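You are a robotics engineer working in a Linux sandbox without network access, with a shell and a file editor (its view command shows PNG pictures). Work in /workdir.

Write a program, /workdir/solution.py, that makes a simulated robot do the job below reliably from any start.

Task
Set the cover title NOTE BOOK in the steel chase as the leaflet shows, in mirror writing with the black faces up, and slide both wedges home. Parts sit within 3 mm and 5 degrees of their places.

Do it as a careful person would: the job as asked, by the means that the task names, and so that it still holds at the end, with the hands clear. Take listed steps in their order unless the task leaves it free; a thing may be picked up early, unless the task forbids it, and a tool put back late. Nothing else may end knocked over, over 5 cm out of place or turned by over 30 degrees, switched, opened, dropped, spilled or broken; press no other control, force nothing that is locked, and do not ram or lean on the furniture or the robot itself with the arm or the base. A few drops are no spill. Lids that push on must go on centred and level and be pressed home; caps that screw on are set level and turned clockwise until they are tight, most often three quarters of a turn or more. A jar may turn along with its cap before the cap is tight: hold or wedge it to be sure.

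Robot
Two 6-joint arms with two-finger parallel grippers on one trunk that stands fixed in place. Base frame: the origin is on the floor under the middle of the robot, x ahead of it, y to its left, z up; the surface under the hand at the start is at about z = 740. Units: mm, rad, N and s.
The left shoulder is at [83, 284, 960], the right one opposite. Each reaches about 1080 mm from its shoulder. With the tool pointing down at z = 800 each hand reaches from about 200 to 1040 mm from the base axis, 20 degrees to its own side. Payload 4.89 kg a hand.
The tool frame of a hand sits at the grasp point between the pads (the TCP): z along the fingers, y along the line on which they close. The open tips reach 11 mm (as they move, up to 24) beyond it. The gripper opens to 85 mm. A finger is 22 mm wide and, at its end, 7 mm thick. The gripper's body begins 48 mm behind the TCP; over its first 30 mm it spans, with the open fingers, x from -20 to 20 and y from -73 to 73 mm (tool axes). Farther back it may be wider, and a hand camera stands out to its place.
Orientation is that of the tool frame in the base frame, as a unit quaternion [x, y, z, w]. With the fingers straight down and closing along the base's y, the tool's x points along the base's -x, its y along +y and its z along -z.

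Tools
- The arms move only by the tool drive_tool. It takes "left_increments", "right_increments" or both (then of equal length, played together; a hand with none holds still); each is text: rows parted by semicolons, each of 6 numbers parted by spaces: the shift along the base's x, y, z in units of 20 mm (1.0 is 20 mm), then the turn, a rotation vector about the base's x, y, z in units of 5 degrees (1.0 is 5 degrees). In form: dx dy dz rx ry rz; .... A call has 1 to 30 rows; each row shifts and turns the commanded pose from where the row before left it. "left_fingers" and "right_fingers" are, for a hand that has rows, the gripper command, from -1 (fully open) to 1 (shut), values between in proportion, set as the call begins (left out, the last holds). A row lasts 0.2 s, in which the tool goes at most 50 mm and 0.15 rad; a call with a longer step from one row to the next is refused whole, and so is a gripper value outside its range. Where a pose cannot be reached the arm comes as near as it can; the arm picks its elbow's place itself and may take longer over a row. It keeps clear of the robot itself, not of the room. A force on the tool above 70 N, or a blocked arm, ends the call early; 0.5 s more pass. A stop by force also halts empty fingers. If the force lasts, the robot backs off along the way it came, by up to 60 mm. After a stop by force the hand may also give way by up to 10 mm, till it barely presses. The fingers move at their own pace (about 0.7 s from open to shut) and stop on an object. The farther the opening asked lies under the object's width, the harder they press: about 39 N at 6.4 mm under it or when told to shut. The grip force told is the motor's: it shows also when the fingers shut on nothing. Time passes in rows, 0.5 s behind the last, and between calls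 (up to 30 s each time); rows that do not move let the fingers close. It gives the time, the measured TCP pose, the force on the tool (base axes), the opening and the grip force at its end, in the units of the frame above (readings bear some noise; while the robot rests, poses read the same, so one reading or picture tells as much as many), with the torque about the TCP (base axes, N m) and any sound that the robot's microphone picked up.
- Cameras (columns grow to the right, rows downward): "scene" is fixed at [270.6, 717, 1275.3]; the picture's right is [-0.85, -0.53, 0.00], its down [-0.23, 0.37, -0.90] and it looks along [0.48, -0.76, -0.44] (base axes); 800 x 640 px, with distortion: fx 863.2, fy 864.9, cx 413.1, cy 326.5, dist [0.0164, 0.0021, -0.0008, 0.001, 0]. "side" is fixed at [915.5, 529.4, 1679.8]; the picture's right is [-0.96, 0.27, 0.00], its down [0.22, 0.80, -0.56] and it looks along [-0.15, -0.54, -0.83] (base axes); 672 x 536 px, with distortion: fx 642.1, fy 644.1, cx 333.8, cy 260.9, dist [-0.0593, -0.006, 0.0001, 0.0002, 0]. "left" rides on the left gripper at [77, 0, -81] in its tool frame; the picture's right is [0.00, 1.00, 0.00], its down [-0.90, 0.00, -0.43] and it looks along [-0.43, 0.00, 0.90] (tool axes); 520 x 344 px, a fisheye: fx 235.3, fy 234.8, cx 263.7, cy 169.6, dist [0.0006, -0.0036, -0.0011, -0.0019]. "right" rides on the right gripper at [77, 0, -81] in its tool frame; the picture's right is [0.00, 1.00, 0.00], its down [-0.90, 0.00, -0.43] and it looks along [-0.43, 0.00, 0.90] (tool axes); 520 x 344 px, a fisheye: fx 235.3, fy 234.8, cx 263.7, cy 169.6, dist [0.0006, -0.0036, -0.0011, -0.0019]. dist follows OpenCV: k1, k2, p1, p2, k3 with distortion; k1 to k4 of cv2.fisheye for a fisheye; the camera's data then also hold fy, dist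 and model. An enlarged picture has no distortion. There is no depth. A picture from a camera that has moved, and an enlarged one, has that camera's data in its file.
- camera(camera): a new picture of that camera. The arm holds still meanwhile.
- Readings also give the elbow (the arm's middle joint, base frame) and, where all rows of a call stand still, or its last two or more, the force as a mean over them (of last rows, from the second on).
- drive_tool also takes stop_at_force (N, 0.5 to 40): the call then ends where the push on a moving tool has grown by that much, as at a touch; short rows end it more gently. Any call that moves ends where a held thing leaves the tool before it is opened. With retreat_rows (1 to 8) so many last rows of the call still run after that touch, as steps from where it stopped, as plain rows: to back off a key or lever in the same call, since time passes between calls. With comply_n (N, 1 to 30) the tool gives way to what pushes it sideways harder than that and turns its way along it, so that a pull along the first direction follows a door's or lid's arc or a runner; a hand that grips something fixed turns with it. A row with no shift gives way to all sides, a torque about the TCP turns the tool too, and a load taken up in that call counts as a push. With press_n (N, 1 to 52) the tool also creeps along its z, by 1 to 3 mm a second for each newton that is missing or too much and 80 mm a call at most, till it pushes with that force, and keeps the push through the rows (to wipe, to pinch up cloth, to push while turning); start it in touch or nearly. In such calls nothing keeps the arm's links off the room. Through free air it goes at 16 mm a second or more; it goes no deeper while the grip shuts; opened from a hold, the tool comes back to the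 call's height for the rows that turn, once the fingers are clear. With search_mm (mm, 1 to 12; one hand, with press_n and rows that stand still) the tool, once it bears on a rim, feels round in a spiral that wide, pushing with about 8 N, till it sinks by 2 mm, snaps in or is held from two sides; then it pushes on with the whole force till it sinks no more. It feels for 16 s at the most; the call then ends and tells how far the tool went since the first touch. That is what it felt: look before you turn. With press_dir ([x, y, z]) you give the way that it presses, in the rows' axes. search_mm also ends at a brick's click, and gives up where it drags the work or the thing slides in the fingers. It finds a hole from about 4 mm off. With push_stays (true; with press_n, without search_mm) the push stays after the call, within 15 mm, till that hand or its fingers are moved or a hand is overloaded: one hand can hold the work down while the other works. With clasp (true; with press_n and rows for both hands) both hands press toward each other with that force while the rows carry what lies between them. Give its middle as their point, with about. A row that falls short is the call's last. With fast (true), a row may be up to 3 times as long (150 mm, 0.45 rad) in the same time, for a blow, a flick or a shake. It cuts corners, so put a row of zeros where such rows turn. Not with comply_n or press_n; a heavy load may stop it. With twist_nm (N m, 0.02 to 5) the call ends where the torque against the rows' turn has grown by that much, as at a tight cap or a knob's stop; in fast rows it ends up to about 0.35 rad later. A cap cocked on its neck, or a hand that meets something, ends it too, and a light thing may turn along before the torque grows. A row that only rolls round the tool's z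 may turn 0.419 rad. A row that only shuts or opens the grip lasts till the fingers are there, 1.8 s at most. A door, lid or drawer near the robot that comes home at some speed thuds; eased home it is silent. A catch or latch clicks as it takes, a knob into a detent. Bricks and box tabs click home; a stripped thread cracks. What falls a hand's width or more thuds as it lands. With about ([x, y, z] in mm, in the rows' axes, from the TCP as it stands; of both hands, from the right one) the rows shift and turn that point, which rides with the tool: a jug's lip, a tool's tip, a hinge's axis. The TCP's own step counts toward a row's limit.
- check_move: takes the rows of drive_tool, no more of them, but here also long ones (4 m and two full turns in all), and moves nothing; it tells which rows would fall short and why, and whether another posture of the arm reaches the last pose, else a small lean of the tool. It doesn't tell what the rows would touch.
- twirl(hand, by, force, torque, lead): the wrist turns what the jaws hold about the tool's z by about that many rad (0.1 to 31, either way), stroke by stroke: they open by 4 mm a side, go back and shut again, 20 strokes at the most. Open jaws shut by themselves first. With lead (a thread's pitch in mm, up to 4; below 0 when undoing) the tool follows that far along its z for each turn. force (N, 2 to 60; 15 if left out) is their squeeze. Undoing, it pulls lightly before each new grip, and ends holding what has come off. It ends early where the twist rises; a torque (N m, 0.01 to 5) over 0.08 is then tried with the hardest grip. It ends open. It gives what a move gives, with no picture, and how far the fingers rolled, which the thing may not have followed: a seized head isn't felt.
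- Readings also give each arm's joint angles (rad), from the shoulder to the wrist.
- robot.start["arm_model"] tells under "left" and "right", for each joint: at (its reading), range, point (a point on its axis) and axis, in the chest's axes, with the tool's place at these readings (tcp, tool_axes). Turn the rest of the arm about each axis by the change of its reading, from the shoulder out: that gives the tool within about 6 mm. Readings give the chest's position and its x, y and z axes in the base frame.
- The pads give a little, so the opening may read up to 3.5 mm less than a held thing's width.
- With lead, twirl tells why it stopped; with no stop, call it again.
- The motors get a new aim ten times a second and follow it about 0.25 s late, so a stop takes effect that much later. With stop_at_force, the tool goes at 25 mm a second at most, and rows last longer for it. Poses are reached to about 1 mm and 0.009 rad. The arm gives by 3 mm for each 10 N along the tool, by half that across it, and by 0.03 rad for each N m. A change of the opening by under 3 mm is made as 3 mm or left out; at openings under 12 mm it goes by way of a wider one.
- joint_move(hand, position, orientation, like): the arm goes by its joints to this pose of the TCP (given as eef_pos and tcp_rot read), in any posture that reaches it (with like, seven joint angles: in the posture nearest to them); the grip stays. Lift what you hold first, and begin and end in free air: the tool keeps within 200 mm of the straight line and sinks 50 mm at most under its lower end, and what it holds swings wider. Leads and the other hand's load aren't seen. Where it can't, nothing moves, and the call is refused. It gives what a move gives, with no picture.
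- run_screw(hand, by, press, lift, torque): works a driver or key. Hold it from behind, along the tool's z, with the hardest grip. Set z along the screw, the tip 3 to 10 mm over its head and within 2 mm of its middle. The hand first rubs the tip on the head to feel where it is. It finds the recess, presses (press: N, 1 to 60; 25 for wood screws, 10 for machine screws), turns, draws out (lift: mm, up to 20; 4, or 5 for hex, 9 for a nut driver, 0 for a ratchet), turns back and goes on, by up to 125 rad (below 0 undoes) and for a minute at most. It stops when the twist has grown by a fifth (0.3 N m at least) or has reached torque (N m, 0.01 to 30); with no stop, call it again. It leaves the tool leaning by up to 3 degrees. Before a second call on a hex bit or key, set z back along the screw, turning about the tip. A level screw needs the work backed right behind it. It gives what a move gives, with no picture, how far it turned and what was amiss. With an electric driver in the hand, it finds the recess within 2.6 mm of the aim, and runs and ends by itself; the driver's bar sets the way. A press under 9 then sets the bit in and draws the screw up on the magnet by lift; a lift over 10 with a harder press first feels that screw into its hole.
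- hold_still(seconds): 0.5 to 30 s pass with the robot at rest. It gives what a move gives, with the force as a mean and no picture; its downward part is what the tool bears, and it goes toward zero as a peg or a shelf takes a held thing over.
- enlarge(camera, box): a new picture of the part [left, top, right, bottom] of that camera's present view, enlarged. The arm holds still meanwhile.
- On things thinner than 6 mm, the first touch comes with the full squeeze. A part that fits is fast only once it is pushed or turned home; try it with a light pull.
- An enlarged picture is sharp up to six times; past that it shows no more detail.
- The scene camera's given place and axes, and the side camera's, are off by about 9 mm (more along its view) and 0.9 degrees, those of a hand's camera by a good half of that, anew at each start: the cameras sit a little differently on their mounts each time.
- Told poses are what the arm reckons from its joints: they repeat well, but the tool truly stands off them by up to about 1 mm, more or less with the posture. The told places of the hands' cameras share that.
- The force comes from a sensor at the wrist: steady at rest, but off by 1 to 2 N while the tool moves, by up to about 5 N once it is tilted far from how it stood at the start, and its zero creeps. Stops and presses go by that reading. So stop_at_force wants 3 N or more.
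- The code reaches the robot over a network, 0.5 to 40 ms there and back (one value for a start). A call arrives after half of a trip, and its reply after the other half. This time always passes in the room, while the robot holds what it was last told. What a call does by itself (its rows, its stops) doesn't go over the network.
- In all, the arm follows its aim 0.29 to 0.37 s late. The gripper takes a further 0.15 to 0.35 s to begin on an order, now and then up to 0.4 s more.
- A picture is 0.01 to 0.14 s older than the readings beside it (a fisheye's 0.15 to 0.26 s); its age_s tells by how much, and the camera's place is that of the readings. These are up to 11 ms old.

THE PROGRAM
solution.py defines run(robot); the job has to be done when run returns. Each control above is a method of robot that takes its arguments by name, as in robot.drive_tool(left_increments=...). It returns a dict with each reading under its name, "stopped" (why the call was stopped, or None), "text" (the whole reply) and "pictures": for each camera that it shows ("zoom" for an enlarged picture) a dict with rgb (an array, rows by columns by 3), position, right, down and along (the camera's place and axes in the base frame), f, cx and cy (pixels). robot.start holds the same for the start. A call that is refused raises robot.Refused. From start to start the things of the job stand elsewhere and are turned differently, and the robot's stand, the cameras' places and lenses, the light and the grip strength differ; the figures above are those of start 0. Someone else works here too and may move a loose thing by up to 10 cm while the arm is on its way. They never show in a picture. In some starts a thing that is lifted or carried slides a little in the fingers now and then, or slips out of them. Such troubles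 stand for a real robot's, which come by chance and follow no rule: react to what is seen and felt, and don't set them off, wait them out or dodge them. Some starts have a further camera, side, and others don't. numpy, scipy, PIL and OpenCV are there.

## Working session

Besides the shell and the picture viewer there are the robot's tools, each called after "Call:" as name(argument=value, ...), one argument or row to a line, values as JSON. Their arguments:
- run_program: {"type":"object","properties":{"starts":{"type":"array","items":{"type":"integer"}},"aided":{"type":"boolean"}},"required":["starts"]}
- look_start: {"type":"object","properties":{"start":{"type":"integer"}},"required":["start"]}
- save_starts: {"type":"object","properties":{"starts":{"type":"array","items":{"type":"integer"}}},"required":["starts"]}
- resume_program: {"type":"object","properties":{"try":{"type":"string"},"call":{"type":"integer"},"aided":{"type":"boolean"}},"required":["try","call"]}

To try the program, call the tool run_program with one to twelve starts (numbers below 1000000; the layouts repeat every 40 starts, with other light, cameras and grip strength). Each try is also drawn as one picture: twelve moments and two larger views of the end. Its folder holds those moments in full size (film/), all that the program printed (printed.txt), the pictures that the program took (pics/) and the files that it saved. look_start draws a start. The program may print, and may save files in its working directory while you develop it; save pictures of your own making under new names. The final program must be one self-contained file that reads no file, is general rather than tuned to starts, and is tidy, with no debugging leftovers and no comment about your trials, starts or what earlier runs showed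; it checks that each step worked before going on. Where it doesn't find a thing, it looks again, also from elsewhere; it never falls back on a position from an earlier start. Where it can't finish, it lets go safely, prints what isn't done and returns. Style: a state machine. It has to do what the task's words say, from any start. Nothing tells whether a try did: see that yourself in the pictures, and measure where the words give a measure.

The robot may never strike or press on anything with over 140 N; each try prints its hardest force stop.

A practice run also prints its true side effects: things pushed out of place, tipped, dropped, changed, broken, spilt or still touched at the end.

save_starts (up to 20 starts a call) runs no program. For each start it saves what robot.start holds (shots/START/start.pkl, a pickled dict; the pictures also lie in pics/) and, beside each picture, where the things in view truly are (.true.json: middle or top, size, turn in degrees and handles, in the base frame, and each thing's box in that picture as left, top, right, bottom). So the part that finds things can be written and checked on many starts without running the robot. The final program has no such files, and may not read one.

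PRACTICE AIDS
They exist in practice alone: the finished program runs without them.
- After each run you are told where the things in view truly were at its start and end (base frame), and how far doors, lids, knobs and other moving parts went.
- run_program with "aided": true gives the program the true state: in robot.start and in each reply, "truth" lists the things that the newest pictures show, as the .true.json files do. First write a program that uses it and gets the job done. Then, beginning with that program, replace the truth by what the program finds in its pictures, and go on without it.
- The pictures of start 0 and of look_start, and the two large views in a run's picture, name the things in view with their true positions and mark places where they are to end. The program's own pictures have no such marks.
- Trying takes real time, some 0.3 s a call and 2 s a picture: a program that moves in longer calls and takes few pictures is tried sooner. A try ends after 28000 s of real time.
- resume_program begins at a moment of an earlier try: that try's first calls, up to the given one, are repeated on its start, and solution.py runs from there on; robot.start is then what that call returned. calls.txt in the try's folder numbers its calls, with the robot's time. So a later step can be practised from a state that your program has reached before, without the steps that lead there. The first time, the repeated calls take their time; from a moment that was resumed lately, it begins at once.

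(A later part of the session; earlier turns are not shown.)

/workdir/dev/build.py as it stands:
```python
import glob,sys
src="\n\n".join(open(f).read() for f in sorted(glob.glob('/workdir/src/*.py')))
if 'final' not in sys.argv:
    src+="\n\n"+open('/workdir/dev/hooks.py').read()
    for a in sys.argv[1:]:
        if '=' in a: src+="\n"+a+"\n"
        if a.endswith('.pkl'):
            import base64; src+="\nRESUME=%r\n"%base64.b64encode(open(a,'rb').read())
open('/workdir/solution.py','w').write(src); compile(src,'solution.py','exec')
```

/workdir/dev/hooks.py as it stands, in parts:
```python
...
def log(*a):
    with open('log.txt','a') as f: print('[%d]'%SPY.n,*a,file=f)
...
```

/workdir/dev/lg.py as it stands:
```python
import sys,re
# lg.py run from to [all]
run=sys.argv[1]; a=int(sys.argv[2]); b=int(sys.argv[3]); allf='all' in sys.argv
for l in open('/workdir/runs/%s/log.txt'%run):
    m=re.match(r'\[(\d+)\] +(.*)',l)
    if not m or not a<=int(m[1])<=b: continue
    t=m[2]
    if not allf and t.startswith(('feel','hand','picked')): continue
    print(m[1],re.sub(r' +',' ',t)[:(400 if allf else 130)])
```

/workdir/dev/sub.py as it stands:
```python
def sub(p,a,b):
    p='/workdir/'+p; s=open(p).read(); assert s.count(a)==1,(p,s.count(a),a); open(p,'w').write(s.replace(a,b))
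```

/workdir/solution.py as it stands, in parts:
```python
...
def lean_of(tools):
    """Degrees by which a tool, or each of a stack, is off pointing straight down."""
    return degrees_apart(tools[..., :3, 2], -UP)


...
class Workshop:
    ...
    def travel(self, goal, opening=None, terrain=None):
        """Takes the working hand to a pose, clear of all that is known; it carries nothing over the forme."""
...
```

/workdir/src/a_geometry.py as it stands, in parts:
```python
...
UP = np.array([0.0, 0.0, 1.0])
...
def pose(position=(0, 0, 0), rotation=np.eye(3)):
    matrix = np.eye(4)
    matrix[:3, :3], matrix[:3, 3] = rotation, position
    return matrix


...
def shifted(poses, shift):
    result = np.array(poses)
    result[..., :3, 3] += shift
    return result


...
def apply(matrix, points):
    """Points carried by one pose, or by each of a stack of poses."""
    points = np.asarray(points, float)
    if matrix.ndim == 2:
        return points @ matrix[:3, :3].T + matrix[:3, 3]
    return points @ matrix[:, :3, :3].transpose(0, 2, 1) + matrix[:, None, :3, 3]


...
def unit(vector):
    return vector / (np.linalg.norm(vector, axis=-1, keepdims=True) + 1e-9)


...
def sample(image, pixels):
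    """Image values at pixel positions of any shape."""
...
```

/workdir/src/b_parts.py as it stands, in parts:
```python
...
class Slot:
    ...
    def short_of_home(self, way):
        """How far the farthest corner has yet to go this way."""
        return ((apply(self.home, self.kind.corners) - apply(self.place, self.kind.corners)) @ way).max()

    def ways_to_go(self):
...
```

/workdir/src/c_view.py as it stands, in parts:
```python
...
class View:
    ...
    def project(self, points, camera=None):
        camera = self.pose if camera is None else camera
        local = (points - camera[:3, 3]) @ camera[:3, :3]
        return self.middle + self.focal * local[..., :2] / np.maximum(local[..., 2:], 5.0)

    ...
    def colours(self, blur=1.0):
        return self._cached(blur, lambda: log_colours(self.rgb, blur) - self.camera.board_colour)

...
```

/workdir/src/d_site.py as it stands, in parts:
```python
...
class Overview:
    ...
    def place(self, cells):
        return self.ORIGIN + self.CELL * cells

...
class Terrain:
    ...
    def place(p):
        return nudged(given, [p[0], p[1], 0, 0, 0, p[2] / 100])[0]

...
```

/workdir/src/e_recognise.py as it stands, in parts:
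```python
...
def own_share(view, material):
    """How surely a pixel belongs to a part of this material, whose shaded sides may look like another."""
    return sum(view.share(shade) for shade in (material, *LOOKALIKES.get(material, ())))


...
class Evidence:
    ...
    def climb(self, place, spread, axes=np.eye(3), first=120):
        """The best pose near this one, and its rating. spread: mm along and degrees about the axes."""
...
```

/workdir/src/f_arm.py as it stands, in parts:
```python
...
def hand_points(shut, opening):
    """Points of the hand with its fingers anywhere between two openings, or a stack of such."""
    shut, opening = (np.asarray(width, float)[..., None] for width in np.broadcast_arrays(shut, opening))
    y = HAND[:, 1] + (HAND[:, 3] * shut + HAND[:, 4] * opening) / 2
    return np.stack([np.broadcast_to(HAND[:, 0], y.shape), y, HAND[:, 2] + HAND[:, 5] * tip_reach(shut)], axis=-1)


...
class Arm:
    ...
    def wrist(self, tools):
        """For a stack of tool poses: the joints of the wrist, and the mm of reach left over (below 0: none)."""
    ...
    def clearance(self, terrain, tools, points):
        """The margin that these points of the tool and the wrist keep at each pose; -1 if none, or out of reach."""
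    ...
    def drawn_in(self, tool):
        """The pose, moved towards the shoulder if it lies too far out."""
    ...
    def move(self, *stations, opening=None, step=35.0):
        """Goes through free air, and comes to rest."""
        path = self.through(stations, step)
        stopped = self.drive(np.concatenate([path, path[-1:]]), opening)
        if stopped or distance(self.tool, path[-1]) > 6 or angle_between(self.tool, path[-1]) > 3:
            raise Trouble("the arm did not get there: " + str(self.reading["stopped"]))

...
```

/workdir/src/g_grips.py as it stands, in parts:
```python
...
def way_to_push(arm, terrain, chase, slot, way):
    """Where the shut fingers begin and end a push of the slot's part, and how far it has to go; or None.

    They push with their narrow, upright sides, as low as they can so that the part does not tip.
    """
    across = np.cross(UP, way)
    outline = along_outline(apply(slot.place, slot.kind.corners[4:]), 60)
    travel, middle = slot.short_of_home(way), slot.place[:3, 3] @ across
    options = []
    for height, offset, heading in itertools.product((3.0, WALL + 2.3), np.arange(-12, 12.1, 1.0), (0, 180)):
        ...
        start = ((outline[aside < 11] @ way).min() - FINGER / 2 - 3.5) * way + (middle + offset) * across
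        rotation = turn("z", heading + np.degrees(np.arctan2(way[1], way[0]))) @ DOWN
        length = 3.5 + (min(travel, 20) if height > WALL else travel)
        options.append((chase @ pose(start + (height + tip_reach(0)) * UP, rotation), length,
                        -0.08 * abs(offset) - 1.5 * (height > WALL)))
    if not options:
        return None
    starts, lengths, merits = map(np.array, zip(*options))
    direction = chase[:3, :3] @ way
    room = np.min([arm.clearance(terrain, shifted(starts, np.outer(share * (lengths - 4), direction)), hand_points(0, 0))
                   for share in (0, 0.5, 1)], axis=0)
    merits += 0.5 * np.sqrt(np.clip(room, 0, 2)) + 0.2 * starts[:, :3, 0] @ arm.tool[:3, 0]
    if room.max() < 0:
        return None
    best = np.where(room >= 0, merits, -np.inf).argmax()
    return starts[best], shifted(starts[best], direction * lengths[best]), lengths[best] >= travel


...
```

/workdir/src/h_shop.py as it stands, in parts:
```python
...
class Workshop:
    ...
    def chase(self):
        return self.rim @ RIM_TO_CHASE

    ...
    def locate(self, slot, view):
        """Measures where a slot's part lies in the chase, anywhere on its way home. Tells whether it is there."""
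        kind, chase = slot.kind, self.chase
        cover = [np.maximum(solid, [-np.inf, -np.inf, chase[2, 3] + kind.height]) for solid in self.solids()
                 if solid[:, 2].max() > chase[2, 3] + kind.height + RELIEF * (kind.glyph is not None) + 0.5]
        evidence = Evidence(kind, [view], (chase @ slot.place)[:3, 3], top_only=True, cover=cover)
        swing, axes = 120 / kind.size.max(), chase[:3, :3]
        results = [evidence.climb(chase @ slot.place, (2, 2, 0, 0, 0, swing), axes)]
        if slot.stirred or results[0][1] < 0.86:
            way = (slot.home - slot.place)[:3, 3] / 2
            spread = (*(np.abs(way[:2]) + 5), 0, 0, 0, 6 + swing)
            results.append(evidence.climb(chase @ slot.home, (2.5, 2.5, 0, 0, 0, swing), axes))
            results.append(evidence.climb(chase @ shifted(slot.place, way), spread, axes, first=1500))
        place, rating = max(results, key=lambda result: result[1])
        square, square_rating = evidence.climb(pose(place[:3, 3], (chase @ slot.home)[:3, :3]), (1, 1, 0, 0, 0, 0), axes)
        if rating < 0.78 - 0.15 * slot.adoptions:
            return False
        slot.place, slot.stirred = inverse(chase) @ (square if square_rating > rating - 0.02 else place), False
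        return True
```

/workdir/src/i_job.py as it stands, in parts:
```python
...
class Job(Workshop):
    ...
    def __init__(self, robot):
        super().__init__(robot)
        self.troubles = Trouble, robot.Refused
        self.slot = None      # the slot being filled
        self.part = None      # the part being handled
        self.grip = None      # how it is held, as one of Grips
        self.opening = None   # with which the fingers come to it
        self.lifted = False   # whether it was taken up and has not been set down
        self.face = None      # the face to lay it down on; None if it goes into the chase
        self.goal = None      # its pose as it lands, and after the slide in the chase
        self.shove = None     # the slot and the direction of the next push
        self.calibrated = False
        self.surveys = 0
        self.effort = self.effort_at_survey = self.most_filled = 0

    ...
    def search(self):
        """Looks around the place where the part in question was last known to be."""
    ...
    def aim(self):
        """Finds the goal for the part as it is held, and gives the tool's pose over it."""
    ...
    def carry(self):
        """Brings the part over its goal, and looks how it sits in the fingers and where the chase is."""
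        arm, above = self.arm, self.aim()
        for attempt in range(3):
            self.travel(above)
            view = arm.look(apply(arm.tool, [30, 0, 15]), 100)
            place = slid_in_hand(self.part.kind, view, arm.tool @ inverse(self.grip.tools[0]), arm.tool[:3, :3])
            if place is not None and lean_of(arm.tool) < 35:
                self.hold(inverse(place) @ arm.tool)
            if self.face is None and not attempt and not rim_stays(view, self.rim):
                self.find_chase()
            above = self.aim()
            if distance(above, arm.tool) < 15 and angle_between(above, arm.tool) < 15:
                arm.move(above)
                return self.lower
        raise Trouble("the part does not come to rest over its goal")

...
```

View /tmp/a.png

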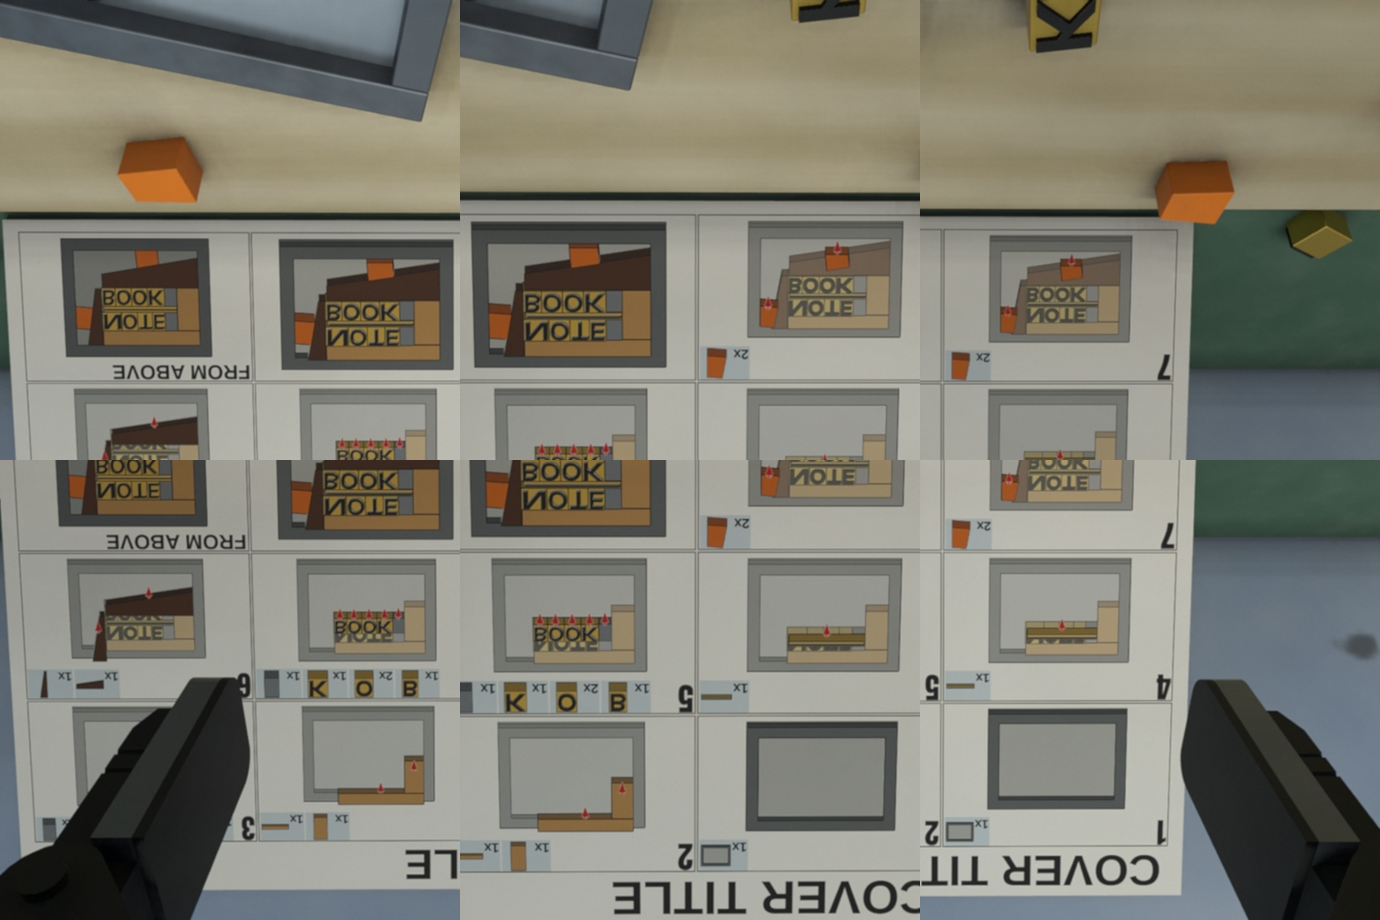

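```bash
cd /workdir; python3 dev/lg.py 016_start33 44 84 | cut -c1-120; echo; python3 dev/lg.py 016_start35 222 246| cut -c1-120; echo;  python3 dev/lg.py 016_start7 206 262| cut -c1-120; echo; python3 dev/lg.py 016_start26 476 530| cut -c1-120
```

```text
50 calib ('[ 780.6 -270.3 771.8]', np.float64(-89.75)) [ 0.2 -1.6 1.5] [-0. 0.2 -0.5] [([781.0, -270.0, 761.0], -90.0)]
50 calib ('[ 780.4 -268.6 771.8]', np.float64(-90.23)) [ 0.3 4.3 -3. ] [ 0.8 -0.6 0.5] [([781.0, -270.0, 761.0], -90.0)]
50 stock +[('or', 927, -176, 1202), ('or', 961, -245, 1274), ('br', 633, -269, 734), ('br', 811, -24, 399), ('br', 802, 
50 SURVEY [ 657. -691. 981. 155.] level 752.8 21
50 CHOOSE 0 bar [ 982.1 -562.3 764.8] e 13
54 rec 2 r bar r0.80 [ 986.5 -560.8 761.1] yaw 51 face 0 tilt 167 low 740.8 | T bar d[-0.5 0.2 1.1] yaw+0.3 tilt 13
54 stock +[('le', 1037, -495, 202)] 
54 plan right face 0 merit 1.95 w 20.0 open 34 lean 38 tip [ 0. 0. -3.7]
60 SLID [ 7. 0.2 10.2] [-0. 9.3 -0.4] | T bar d[ -0.1 2.3 -11.2] yaw-0.0 tilt 0
64 rested [ 510.4 -165.1 749.8]
64 CHOOSE 0 bar [ 510.4 -165.1 749.8] e 14
68 rec 2 r bar r0.92 [ 510.4 -165.2 751.1] yaw 90 face 0 tilt 177 low 740.8 | T bar d[ 0.4 -0.2 2.1] yaw-0.1 tilt 0
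68 plan right face None merit 2.64 w 20.0 open 34 lean 3 tip [0. 0. 3.7]

222 push O v 1
224 at O r0.94 [-0. 0.2] 0.0deg | T o d[0.5 0.7 0.7] yaw+0.1 tilt 0
224 CHOOSE 6 N [541.9 -20.8 753.2] e 1
228 rec 2 r N r0.87 [541.8 -20.6 753.2] yaw 71 face 4 tilt 90 low 740.7 | T n d[-0.6 -0.1 0.2] yaw+0.6 tilt 90
228 plan right face 1 merit 2.16 w 26.0 open 40 lean 45 tip [0. 0. 3.8]
234 SLID [ 2.6 -0.4 -5.1] [-0. 8.4 0.3] | T n d[-5.7 2.9 1.9] yaw-0.2 tilt 0
238 rested [465.6 -59.1 751.2]
238 CHOOSE 6 N [465.6 -59.1 751.2] e 2
242 rec 2 r N r1.00 [465.9 -59.7 751.2] yaw -120 face 1 tilt 0 low 740.7 | T n d[-0.1 0.3 0.7] yaw+0.2 tilt 0
242 plan right face None merit 2.63 w 25.0 open 39 lean 0 tip [-2.4 0. -5.4]

210 rested [510.1 59.9 753.7]
210 CHOOSE 4 T [510.1 59.9 753.7] e 4
215 rec 2 r T r0.97 [510.1 59.6 753.7] yaw 0 face 2 tilt 90 low 741.2 | T t d[0.1 0.1 0.7] yaw+0.2 tilt 90
215 plan right face 1 merit 2.13 w 20.0 open 34 lean 60 tip [ 0. 2.4 -0.8]
221 SLID [3.2 0.6 0.4] [ 0.1 29. 0.3] | T t d[-3.3 0.1 -2.3] yaw-0.1 tilt 0
223 SLID [-6.8 -0.1 7.3] [ 0. -11.9 -0.8] | T t d[-0. 1.9 -8. ] yaw+0.6 tilt 61
227 rested [510. 60.3 753.7]
227 CHOOSE 4 T [510. 60.3 753.7] e 5
231 rec 2 r T r0.90 [509.5 55.4 753.7] yaw -1 face 2 tilt 90 low 741.2 | T t d[-0.5 0.9 0.7] yaw-0.8 tilt 90
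233 rec 3 r T r0.91 [509.3 55.3 753.7] yaw -1 face 2 tilt 90 low 741.2 | T t d[-0.7 0.8 0.7] yaw-1.1 tilt 90
235 rec 4 r T r0.90 [509.3 55.1 753.7] yaw -1 face 2 tilt 90 low 741.2 | T t d[-0.7 0.6 0.7] yaw-1.0 tilt 90
235 plan right face 1 merit 2.13 w 20.0 open 34 lean 60 tip [ 0. 2.4 -0.8]
241 SLID [ 2.9 0.5 -1.7] [ 0. 22.4 -0.5] | T t d[-3.7 0.1 -0.8] yaw+0.4 tilt 1
247 rested [509.6 45.4 753.7]
247 CHOOSE 4 T [509.6 45.4 753.7] e 6
251 rec 2 r T r0.89 [509.4 54.8 753.7] yaw 180 face 2 tilt 90 low 741.2 | T t d[-0.6 1.3 0.7] yaw-0.5 tilt 90
253 rec 3 r T r0.84 [509.6 53.7 753.7] yaw -179 face 2 tilt 90 low 741.2 | T t d[-0.5 0.2 0.7] yaw+0.5 tilt 90
255 rec 4 r T r0.84 [509.6 53.8 753.7] yaw -180 face 2 tilt 90 low 741.2 | T t d[-0.5 0.3 0.7] yaw+0.4 tilt 90
255 plan right face 1 merit 2.37 w 20.0 open 34 lean 30 tip [ 0. -2.4 3.8]

477 push B v 1
479 at B r0.95 [0.3 0.7] 0.0deg | T b d[0.6 0.3 1.3] yaw+0.0 tilt 0
479 CHOOSE 13 short stick [ 646. -287.6 765.3] e 1
483 rec 2 r short stick r0.73 [ 651.1 -291.9 750.3] yaw 11 face 1 tilt 0 low 741.3 | T stick d[1.1 1.1 1.3] yaw+0.3 tilt
483 plan right face None merit 1.28 w 11.7 open 26 lean 0 tip [ -5.6 -27.2 5.6]
488 TROUBLE in pick : the fingers did not close on the part
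493 stock +[('wa', 657, -286, 279)] 
493 SEARCH
493 CHOOSE 13 short stick [ 651.1 -291.9 750.3] e 4
497 (trial)
497 rec 2 r short stick r0.69 [ 657.5 -290. 750.3] yaw 10 face 1 tilt 0 low 741.3 | T stick d[0.5 0. 1.3] yaw+0.6 tilt 0
499 rec 3 r short stick r0.72 [ 656.5 -289.9 751.1] yaw 9 face 1 tilt 9 low 741.3 | T stick d[-0.5 0.1 2.1] yaw+0.4 tilt
499 stock -[('wa', 657, -286, 279)]
503 DRAG [ 626.1 -299.8 751.1] 1
503 CHOOSE 13 short stick [ 816.5 -352.8 765.3] e 5
507 rec 2 r long stick r0.77 [ 811.4 -360.3 762.3] yaw -90 face 1 tilt 0 low 753.3 | T stick d[ 0.4 -0.3 1.3] yaw-0.1 ti
507 CHOOSE 13 short stick [ 626.1 -299.8 751.1] e 6
511 rec 2 r short stick r0.71 [ 627.3 -299.6 750.3] yaw 10 face 1 tilt 0 low 741.3 | T stick d[ 0.3 -0.6 1.3] yaw+0.7 ti
511 plan right face None merit 2.39 w 11.7 open 26 lean 0 tip [ -5.6 -27.2 -3.7]
528 push short stick v 0
530 at short stick r0.95 [ 1. 11.6] 0.0deg | T stick d[0.2 1. 1.3] yaw+1.0 tilt 0
```

```bash
cd /workdir; python3 dev/lg.py 016_start28 96 150 | cut -c1-120; echo; python3 dev/lg.py 016_start28 305 366| cut -c1-120; echo;  python3 dev/lg.py 016_start19 250 275| cut -c1-120; python3 dev/lg.py 016_start19 336 360| cut -c1-120
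```

```text
96 at block r0.95 [0.1 0.7] 0.0deg | T block d[0.3 1.4 0.9] yaw+0.0 tilt 0
96 CHOOSE 2 spacer [774.3 115.1 764.9] e 1
103 stock +[('le', 690, 156, 657), ('le', 685, 68, 706), ('le', 679, -41, 600), ('le', 1010, 61, 519)] -[('le', 781, 195
103 SEARCH
103 CHOOSE 2 spacer [679.7 -41.8 764.9] e 2
110 stock +[('le', 702, -190, 143)] -[('le', 690, 156, 657), ('le', 685, 68, 706)]
110 SEARCH
110 CHOOSE 2 spacer [ 702.9 -190.8 764.9] e 3
116 SEARCH
116 CHOOSE 2 spacer [1010.8 61.1 764.9] e 4
122 (trial)
122 rec 2 l spacer r0.26 [1085. 38.3 758.1] yaw -50 face 1 tilt 47 low 740.9 | T e d[168. -75.7 -5.9] yaw+12.4 tilt 0
124 (trial)
124 rec 3 l spacer r0.23 [1087.9 35.7 758.3] yaw -70 face 0 tilt 134 low 740.9 | T e d[170.9 -78.3 -5.7] yaw-8.4 tilt 0
126 (trial)
126 rec 4 l spacer r0.25 [1094.5 29.8 738.8] yaw 143 face 0 tilt 153 low 723.6 | T e d[177.5 -84.2 -25.2] yaw+25.2 tilt 
128 (trial)
128 rec 5 l spacer r0.22 [1102.5 21.9 758.5] yaw 123 face 4 tilt 59 low 740.9 | T e d[185.5 -92.1 -5.5] yaw+4.8 tilt 0
132 stock +[('be', 1040, 32, 132)] 
132 SEARCH
132 CHOOSE 2 spacer [668.8 17.5 764.9] e 5
137 rec 2 r spacer r0.95 [666.4 16.7 762.4] yaw -167 face 0 tilt 180 low 752.9 | T spacer d[-0.6 -0.3 1.4] yaw+0.5 tilt 
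137 stock -[('le', 671, -6, 1336)]
137 plan right face None merit 2.39 w 25.0 open 39 lean 0 tip [7.1 0. 5.8]

308 rec 2 r rule r0.84 [ 807.5 -351.4 763.4] yaw 179 face 1 tilt 0 low 752.9 | T rule d[-0.5 -0.4 0.9] yaw+0.5 tilt 0
308 stock +[('or', 779, -269, 213)] 
308 CHOOSE 7 rule [ 779.4 -269.9 764.9] e 2
314 SEARCH
314 CHOOSE 7 rule [ 807.5 -351.4 763.4] e 3
318 rec 2 r rule r0.85 [ 807.4 -351.2 763.4] yaw 180 face 1 tilt 0 low 752.9 | T rule d[-0.6 -0.2 0.9] yaw+0.5 tilt 0
318 plan right face None merit 2.69 w 8.0 open 22 lean 0 tip [ 0. 0. -5.4]
335 push rule v 1
337 at rule r0.94 [-0.2 0.5] 0.0deg | T rule d[ 0.1 -0.5 0.9] yaw+0.1 tilt 0
337 CHOOSE 8 spacer [989.3 35.4 764.9] e 1
342 (trial)
342 rec 2 l spacer r0.34 [1014.9 65.4 785.8] yaw 52 face 0 tilt 156 low 771.0 | T o d[160.9 -92.6 21.8] yaw+49.5 tilt 0
344 (trial)
344 rec 3 l spacer r0.29 [1017.8 62.2 766.5] yaw 173 face 0 tilt 146 low 752.9 | T o d[163.8 -95.8 2.5] yaw-8.7 tilt 0
346 (trial)
346 rec 4 l spacer r0.30 [1017.4 62.1 766.5] yaw 173 face 1 tilt 34 low 752.9 | T o d[163.4 -95.9 2.5] yaw-9.0 tilt 0
349 (trial)
349 rec 5 l spacer r0.29 [1016.3 62.3 766.5] yaw 173 face 1 tilt 33 low 752.9 | T o d[162.3 -95.7 2.5] yaw-9.0 tilt 0
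354 stock +[('le', 1069, 28, 204), ('le', 814, -2, 166)] -[('be', 1040, 32, 132)]
354 SEARCH
354 CHOOSE 8 spacer [772.8 172.2 764.9] e 2
358 rec 2 l spacer r0.92 [772.2 173.5 762.4] yaw 101 face 0 tilt 180 low 752.9 | T spacer d[0.2 0.5 1.4] yaw+0.3 tilt 0
358 stock +[('le', 738, 187, 283)] 
359 plan right face 0 merit 2.53 w 17.0 open 31 lean 15 tip [0. 2.4 1.9]

251 rec 2 r K r0.89 [895.5 -75.7 763.4] yaw 62 face 1 tilt 0 low 752.9 | T k d[0.5 0.3 0.9] yaw-0.1 tilt 0
251 CHOOSE 7 rule [949.4 35.4 764.9] e 2
256 (trial)
256 rec 2 l T r0.66 [956.1 38.7 754.4] yaw -24 face 0 tilt 180 low 740.9 | T o d[-1.9 1.7 1.9] yaw+36.9 tilt 90
258 (trial)
258 rec 3 l T r0.66 [955.8 38.8 754.4] yaw -24 face 0 tilt 180 low 740.9 | T o d[-2.2 1.8 1.9] yaw+36.6 tilt 90
260 (trial)
260 rec 4 l O r0.67 [956.8 38. 751.8] yaw 163 face 5 tilt 90 low 740.9 | T o d[0.2 0.3 0.8] yaw+43.5 tilt 90
260 CHOOSE 7 rule [ 816. -492.8 764.9] e 3
265 rec 2 r rule r0.77 [ 815.3 -494.1 763.4] yaw 77 face 1 tilt 0 low 752.9 | T rule d[-0.7 -1.1 0.9] yaw-0.8 tilt 0
265 plan right face None merit 2.69 w 8.0 open 22 lean 0 tip [ 0. 0. -5.4]
271 rim does not stay
336 at K r0.94 [0.1 0.5] 0.0deg | T k d[-0.1 -0.1 0.9] yaw-0.2 tilt 0
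336 CHOOSE 10 O [956.8 38. 751.8] e 1
341 (trial)
341 rec 2 l O r0.66 [956.9 37.3 751.8] yaw 77 face 3 tilt 90 low 740.9 | T o d[ 0.3 -0.3 0.8] yaw-42.3 tilt 90
343 (trial)
343 rec 3 l O r0.67 [956.9 37.3 751.8] yaw 12 face 5 tilt 90 low 740.9 | T o d[ 0.3 -0.3 0.8] yaw+72.7 tilt 90
345 (trial)
345 rec 4 l O r0.68 [956.9 37.4 751.8] yaw 154 face 3 tilt 90 low 740.9 | T o d[ 0.3 -0.2 0.8] yaw+34.9 tilt 90
345 plan left face 3 merit 2.37 w 25.0 open 39 lean 30 tip [0. 0. 8.4]
355 rested [705.5 -30.7 763.8]
355 CHOOSE 10 O [705.5 -30.7 763.8] e 2
360 rec 2 r O r0.84 [705.5 -32.3 763.8] yaw -139 face 5 tilt 90 low 752.9 | T o d[ 0.5 -0.8 0.8] yaw+54.5 tilt 90
360 plan right face 1 merit 2.05 w 25.0 open 39 lean 30 tip [0. 0. 6.1]
```

```bash
cd /workdir; python3 - <<'EOF'
import re,glob,numpy as np
for f in sorted(glob.glob('runs/01[2346]_start*/log.txt')):
    n=0;out=[]
    for l in open(f):
        m=re.match(r'\[(\d+)\] +hand \| T (\S+) d\[(.*?)\] yaw(\S+) tilt (\d+)',l)
        if m:
            n+=1; d=np.array(m[3].split(),float)
            if np.abs(d-[0,0,1]).max()>2.5 or abs(float(m[4]))>3 or 3<int(m[5])%90<87: out.append('%s %s %s y%s t%s'%(m[1],m[2],d,m[4],m[5]))
    print(f[5:-8],n,out)
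EOF
```

```text
012_start8 0 []
013_start0 0 []
013_start16 0 []
013_start25 0 []
013_start27 0 []
013_start29 0 []
013_start5 0 []
014_start0 23 ['212 e [0.5 0.7 0.7] y+10.7 t90', '233 e [-0.3  0.4  4.6] y-0.1 t24']
014_start16 23 []
014_start21 17 []
014_start25 24 ['185 e [-1.4  0.5  3.8] y-0.3 t0', '313 rule [ 1.2 -0.5  0. ] y+76.3 t90']
014_start27 18 []
014_start29 18 []
016_start12 15 ['287 rule [-0.2 -0.6  5. ] y+0.4 t0', '358 o [0.7 0.1 2.6] y+0.6 t5']
016_start19 23 ['351 o [-0.3  1.1  0.7] y-79.6 t90']
016_start26 22 []
016_start28 19 []
016_start31 18 ['397 b [-0.  -0.6  1.1] y+34.9 t90']
016_start32 23 ['371 o [ 2.3  2.  -2.1] y+0.5 t23']
016_start33 21 []
016_start35 18 []
016_start7 25 ['243 t [-1.1 -1.6  3.2] y+0.1 t67']
016_start74 22 []
```

```bash
cd /workdir; cat > /tmp/e3.py <<'EOF'
import sys; sys.path.insert(0,'/workdir/dev')
from sub import sub
sub('src/i_job.py','''        """Brings the part over its goal, and looks how it sits in the fingers and where the chase is."""
        arm, above = self.arm, self.aim()
        for attempt in range(3):
            self.travel(above)
            view''','''        """Brings the part over its goal. At the chase, looks how it sits in the fingers and where the chase is."""
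        arm, above = self.arm, self.aim()
        for attempt in range(3):
            self.travel(above)
            if self.face is not None:
                return self.lower
            view''')
sub('src/i_job.py','''            if place is not None and lean_of(arm.tool) < 35:''','''            if place is not None:''')
sub('src/i_job.py','''            if self.face is None and not attempt and not rim_stays''','''            if not attempt and not rim_stays''')
EOF
python3 /tmp/e3.py; awk 'length>120{print FILENAME":"FNR": "$0}' src/*.py; python3 dev/build.py final; python3 -m pyflakes solution.py 2>&1 | head; python3 - <<'EOF'
import ast,re
s=open('/workdir/solution.py').read(); t=ast.parse(s)
names=[n.name for n in ast.walk(t) if isinstance(n,(ast.FunctionDef,ast.ClassDef))]
names+=[x.id for n in t.body if isinstance(n,ast.Assign) for tg in n.targets for x in ast.walk(tg) if isinstance(x,ast.Name)]
names+=[n.attr for n in ast.walk(t) if isinstance(n,ast.Attribute) and isinstance(n.ctx,ast.Store)]
print(sorted({n for n in names if len(re.findall(r'\b%s\b'%n,s))<2}))
EOF
```

```text
src/e_recognise.py:87:             maps = np.float32(np.dstack([own_share(view, kind.material), view.colours()[..., 2], visible, view.share("black")]))
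src/e_recognise.py:147:         """How brassy the shoulder is, and how well the black face fits: by its pattern, or seen edge on by its colour."""
src/e_recognise.py:151:         pattern = tone @ unit(wanted - wanted.mean()) / np.maximum(np.linalg.norm(tone, axis=1), 0.2 * len(wanted) ** 0.5)
src/e_recognise.py:214:                 fitness = sum(sample(mask, v.project(apply(poses, inner))).mean(axis=1) for v, mask in zip(views, masks))
src/g_grips.py:130:         free = np.minimum(arm.clearance(terrain, tools, points), arm.clearance(terrain, shifted(tools, 10 * UP), points) - 8)
src/g_grips.py:163:     room = np.min([arm.clearance(terrain, shifted(starts, np.outer(share * (lengths - 4), direction)), hand_points(0, 0))
src/g_grips.py:197:             return tools[np.where(room >= 0, np.minimum(room, 2) - 0.1 * lean_of(tools), -np.inf).argmax()], shifts[index]
src/h_shop.py:279:         square, square_rating = evidence.climb(pose(place[:3, 3], (chase @ slot.home)[:3, :3]), (1, 1, 0, 0, 0, 0), axes)
src/i_job.py:183:         arm.move(shifted(arm.tool, 18 * out), arm.drawn_in(shifted(tool, 18 * out + UP * (rise - 18 * out[2]))), step=15)
python3.13: No module named pyflakes
['__len__', 'run']
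```

```bash
cd /workdir; cat > /tmp/e4.py <<'EOF'
import sys; sys.path.insert(0,'/workdir/dev')
from sub import sub
sub('src/e_recognise.py','''            maps = np.float32(np.dstack([own_share(view, kind.material), view.colours()[..., 2], visible, view.share("black")]))
''','''            own, light = own_share(view, kind.material), view.colours()[..., 2]
            maps = np.float32(np.dstack([own, light, visible, view.share("black")]))
''')
sub('src/e_recognise.py','''"""How brassy the shoulder is, and how well the black face fits: by its pattern, or seen edge on by its colour."""''',
 '''"""How brassy the shoulder is, and how well the black face fits: by its pattern or, edge on, by its colour."""''')
sub('src/e_recognise.py','''        pattern = tone @ unit(wanted - wanted.mean()) / np.maximum(np.linalg.norm(tone, axis=1), 0.2 * len(wanted) ** 0.5)
''','''        strength = np.maximum(np.linalg.norm(tone, axis=1), 0.2 * len(wanted) ** 0.5)
        pattern = tone @ unit(wanted - wanted.mean()) / strength
''')
sub('src/e_recognise.py','''                fitness = sum(sample(mask, v.project(apply(poses, inner))).mean(axis=1) for v, mask in zip(views, masks))
''','''                points = apply(poses, inner)
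                fitness = sum(sample(mask, view.project(points)).mean(axis=1) for view, mask in zip(views, masks))
''')
sub('src/g_grips.py','''        free = np.minimum(arm.clearance(terrain, tools, points), arm.clearance(terrain, shifted(tools, 10 * UP), points) - 8)
        free = (free >= 0) & (arm.wrist(shifted(tools, 50 * UP))[1] > 10)
''','''        down, lifted = (arm.clearance(terrain, shifted(tools, rise * UP), points) for rise in (0, 10))
        free = (down >= 0) & (lifted >= 8) & (arm.wrist(shifted(tools, 50 * UP))[1] > 10)
''')
sub('src/g_grips.py','''    direction = chase[:3, :3] @ way
    room = np.min([arm.clearance(terrain, shifted(starts, np.outer(share * (lengths - 4), direction)), hand_points(0, 0))
                   for share in (0, 0.5, 1)], axis=0)
''','''    direction = chase[:3, :3] @ way
    strokes = np.outer(lengths - 4, direction)
    room = np.min([arm.clearance(terrain, shifted(starts, share * strokes), hand_points(0, 0))
                   for share in (0, 0.5, 1)], axis=0)
''')
sub('src/g_grips.py','''            return tools[np.where(room >= 0, np.minimum(room, 2) - 0.1 * lean_of(tools), -np.inf).argmax()], shifts[index]
''','''            best = np.where(room >= 0, np.minimum(room, 2) - 0.1 * lean_of(tools), -np.inf).argmax()
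            return tools[best], shifts[index]
''')
sub('src/g_grips.py','''"""Where the shut fingers begin and end a push of the slot's part, and how far it has to go; or None.''',
'''"""Where the shut fingers begin and end a push of the slot's part, and whether that takes it home; or None.''')
sub('src/h_shop.py','''        square, square_rating = evidence.climb(pose(place[:3, 3], (chase @ slot.home)[:3, :3]), (1, 1, 0, 0, 0, 0), axes)
        if rating < 0.78 - 0.15 * slot.adoptions:
            return False
''','''        if rating < 0.78 - 0.15 * slot.adoptions:
            return False
        square = pose(place[:3, 3], (chase @ slot.home)[:3, :3])
        square, square_rating = evidence.climb(square, (1, 1, 0, 0, 0, 0), axes)
''')
sub('src/i_job.py','''        arm.move(shifted(arm.tool, 18 * out), arm.drawn_in(shifted(tool, 18 * out + UP * (rise - 18 * out[2]))), step=15)
''','''        clear = arm.drawn_in(shifted(tool, 18 * out + UP * (rise - 18 * out[2])))
        arm.move(shifted(arm.tool, 18 * out), clear, step=15)
''')
sub('src/i_job.py','''        self.troubles = Trouble, robot.Refused
''','''        self.troubles = Trouble, robot.Refused, ValueError, cv2.error  # the last two: a picture that made no sense
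''')
EOF
python3 /tmp/e4.py; awk 'length>120{print FILENAME":"FNR": "$0}' src/*.py; python3 dev/build.py VERBOSE=2 KEEP=True; cat > dev/summ2.sh <<'EOF'
#!/bin/bash
# summ2.sh NNN : short digest of a batch
cd /workdir
for r in runs/$1_start*; do python3 - $r <<'PY'
import sys,re
r=sys.argv[1]; out=[]; w=[]; n={'trial':0,'rim does':0,'SEARCH':0}
for l in open(r+'/log.txt'):
    l=re.sub(r' +',' ',l.strip())
    for k in n: n[k]+=k in l
    if re.search(r'TROUBLE|NOT at|ADOPT|DRAG|SLID|CRASH|GIVE',l): out.append(l.replace('TROUBLE in ','!').replace('the ','')[:70])
    if re.search(r'\] at wedge',l): w.append(l.split('wedge ')[1])
    if 'END' in l: end=l.split('END ')[1]
print(r[5:],end,n,'surveys',open(r+'/log.txt').read().count('SURVEY'),'\n   W',w[-2:],''.join('\n   '+o for o in out))
PY
done
EOF
chmod +x dev/summ2.sh; dev/summ2.sh 016 | grep -A1 "^016" | grep " W"
```

```text
   W ['r1.00 [-2. -0.5] 0.0deg', 'r1.00 [-0.6 -1.2] 0.0deg'] 
   W ['r0.98 [-1.4 0.3] 0.0deg', 'r1.00 [ 0.1 -1.5] 0.0deg'] 
   W ['r1.00 [-1.2 0.6] 0.0deg', 'r1.00 [-0.1 -1.4] 0.0deg'] 
   W ['r1.00 [-0.4 -0.4] 0.0deg', 'r0.99 [ 0.2 -2.4] 0.0deg'] 
   W ['r1.00 [-1.1 -0.4] 0.0deg', 'r1.00 [-0.2 -1.1] 0.0deg'] 
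   W ['r1.00 [-1.6 0. ] 0.0deg', 'r1.00 [-0.5 -1.7] 0.0deg'] 
   W ['r1.00 [-0.8 -0.2] 0.0deg', 'r1.00 [-0.3 -1.2] 0.0deg'] 
   W ['r1.00 [-2.2 -0. ] 0.0deg', 'r1.00 [-0.2 -1. ] 0.0deg'] 
   W ['r0.99 [-1. -0.] 0.0deg', 'r1.00 [-0.6 -0.9] 0.0deg'] 
   W ['r1.00 [-1.6 -0.1] 0.0deg', 'r1.00 [-0.2 -0.7] 0.0deg'] 
```

```bash
cd /workdir; for s in 28 35 12; do echo == $s; grep -E "wedge|feel (9|1|[3-8]\.)" runs/016_start$s/log.txt | grep -v -E "CHOOSE|rec" | sed 's/  */ /g' | cut -c1-70 | tail -22; done
```

```text
== 28
[585] feel 9.0 free left -0.5 of 51.4
[586] push wedge u 0
[588] at wedge r1.00 [-0.5 -0.2] 0.0deg 
[591] feel 9.0 free left 0.9 of 5.0
[592] feel 6.069641793070932 free left 0.7 of 1.1
[593] feel 5.115667388002736 free left 0.4 of 0.8
[594] push wedge u 0
[596] at wedge r1.00 [-0.6 -0.1] 0.0deg 
[599] feel 9.0 free left 0.8 of 5.9
[600] feel 6.1994883922491315 free left 0.8 of 0.9
[601] feel 5.961126987540375 free left 0.7 of 0.8
[602] feel 3.0911582142750254 touch left 0.8 of 0.7
[603] push wedge u 1
[605] at wedge r1.00 [-0.7 -0.3] 0.0deg 
[638] push wedge v 0
[640] at wedge r1.00 [-0.6 -0.3] 0.0deg 
[640] at wedge r0.96 [-4.7 37.1] 4.4deg 
[643] feel 9.0 free left 1.6 of 42.3
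[644] feel 5.1716108217739105 free left 1.2 of 1.7
[646] push wedge v 1
[648] at wedge r1.00 [-0.4 -0.4] 0.0deg 
[648] at wedge r0.99 [ 0.2 -2.4] 0.0deg 
== 35
[527] push wedge u 0
[529] at wedge r1.00 [45.8 -4.7] -5.9deg 
[532] feel 9.0 free left 1.5 of 52.3
[533] push wedge u 1
[535] at wedge r1.00 [-2. 0.] 0.0deg 
[553] push wedge v 0
[555] at wedge r1.00 [-2.3 0.1] 0.0deg 
[555] at wedge r1.00 [-2.8 37.9] 0.0deg 
[558] feel 9.0 free left -0.1 of 42.9
[559] push wedge v 0
[561] at wedge r1.00 [-2.2 -0. ] 0.0deg 
[561] at wedge r1.00 [-0.2 -1. ] 0.0deg 
== 12
[493] push wedge u 0
[495] at wedge r1.00 [41.8 -4.7] 0.0deg 
[498] feel 9.0 free left 0.5 of 47.4
[499] feel 6.096797457171979 free left 0.5 of 0.7
[500] feel 5.456771029006889 free left 0.3 of 0.5
[501] push wedge u 0
[503] at wedge r1.00 [-2. -0.5] 0.0deg 
[521] push wedge v 0
[523] at wedge r1.00 [-1.9 -0.5] 0.0deg 
[523] at wedge r1.00 [-2.6 37.9] 0.0deg 
[526] feel 9.0 free left 0.6 of 43.1
[527] feel 8.434347888883579 free left 0.5 of 0.7
[528] feel 7.357177556051976 free left 0.6 of 0.5
[529] feel 6.720107905988192 free left -0.5 of 0.6
[530] push wedge v 0
[532] at wedge r1.00 [-2. -0.5] 0.0deg 
[532] at wedge r1.00 [-0.6 -1.2] 0.0deg 
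```

```bash
cd /workdir; cat > /tmp/e5.py <<'EOF'
import sys; sys.path.insert(0,'/workdir/dev')
from sub import sub
sub('src/b_parts.py','''        """How far the farthest corner has yet to go this way."""
        return ((apply(self.home, self.kind.corners) - apply(self.place, self.kind.corners)) @ way).max()
''','''        """How far the farthest corner has yet to go this way; of a wedge, the hindmost."""
        home, now = (apply(place, self.kind.corners) @ way for place in (self.home, self.place))
        return home.min() - now.min() if self.is_wedge else (home - now).max()
''')
EOF
python3 /tmp/e5.py; python3 dev/build.py VERBOSE=2 KEEP=True
```

```text
(no output)
```

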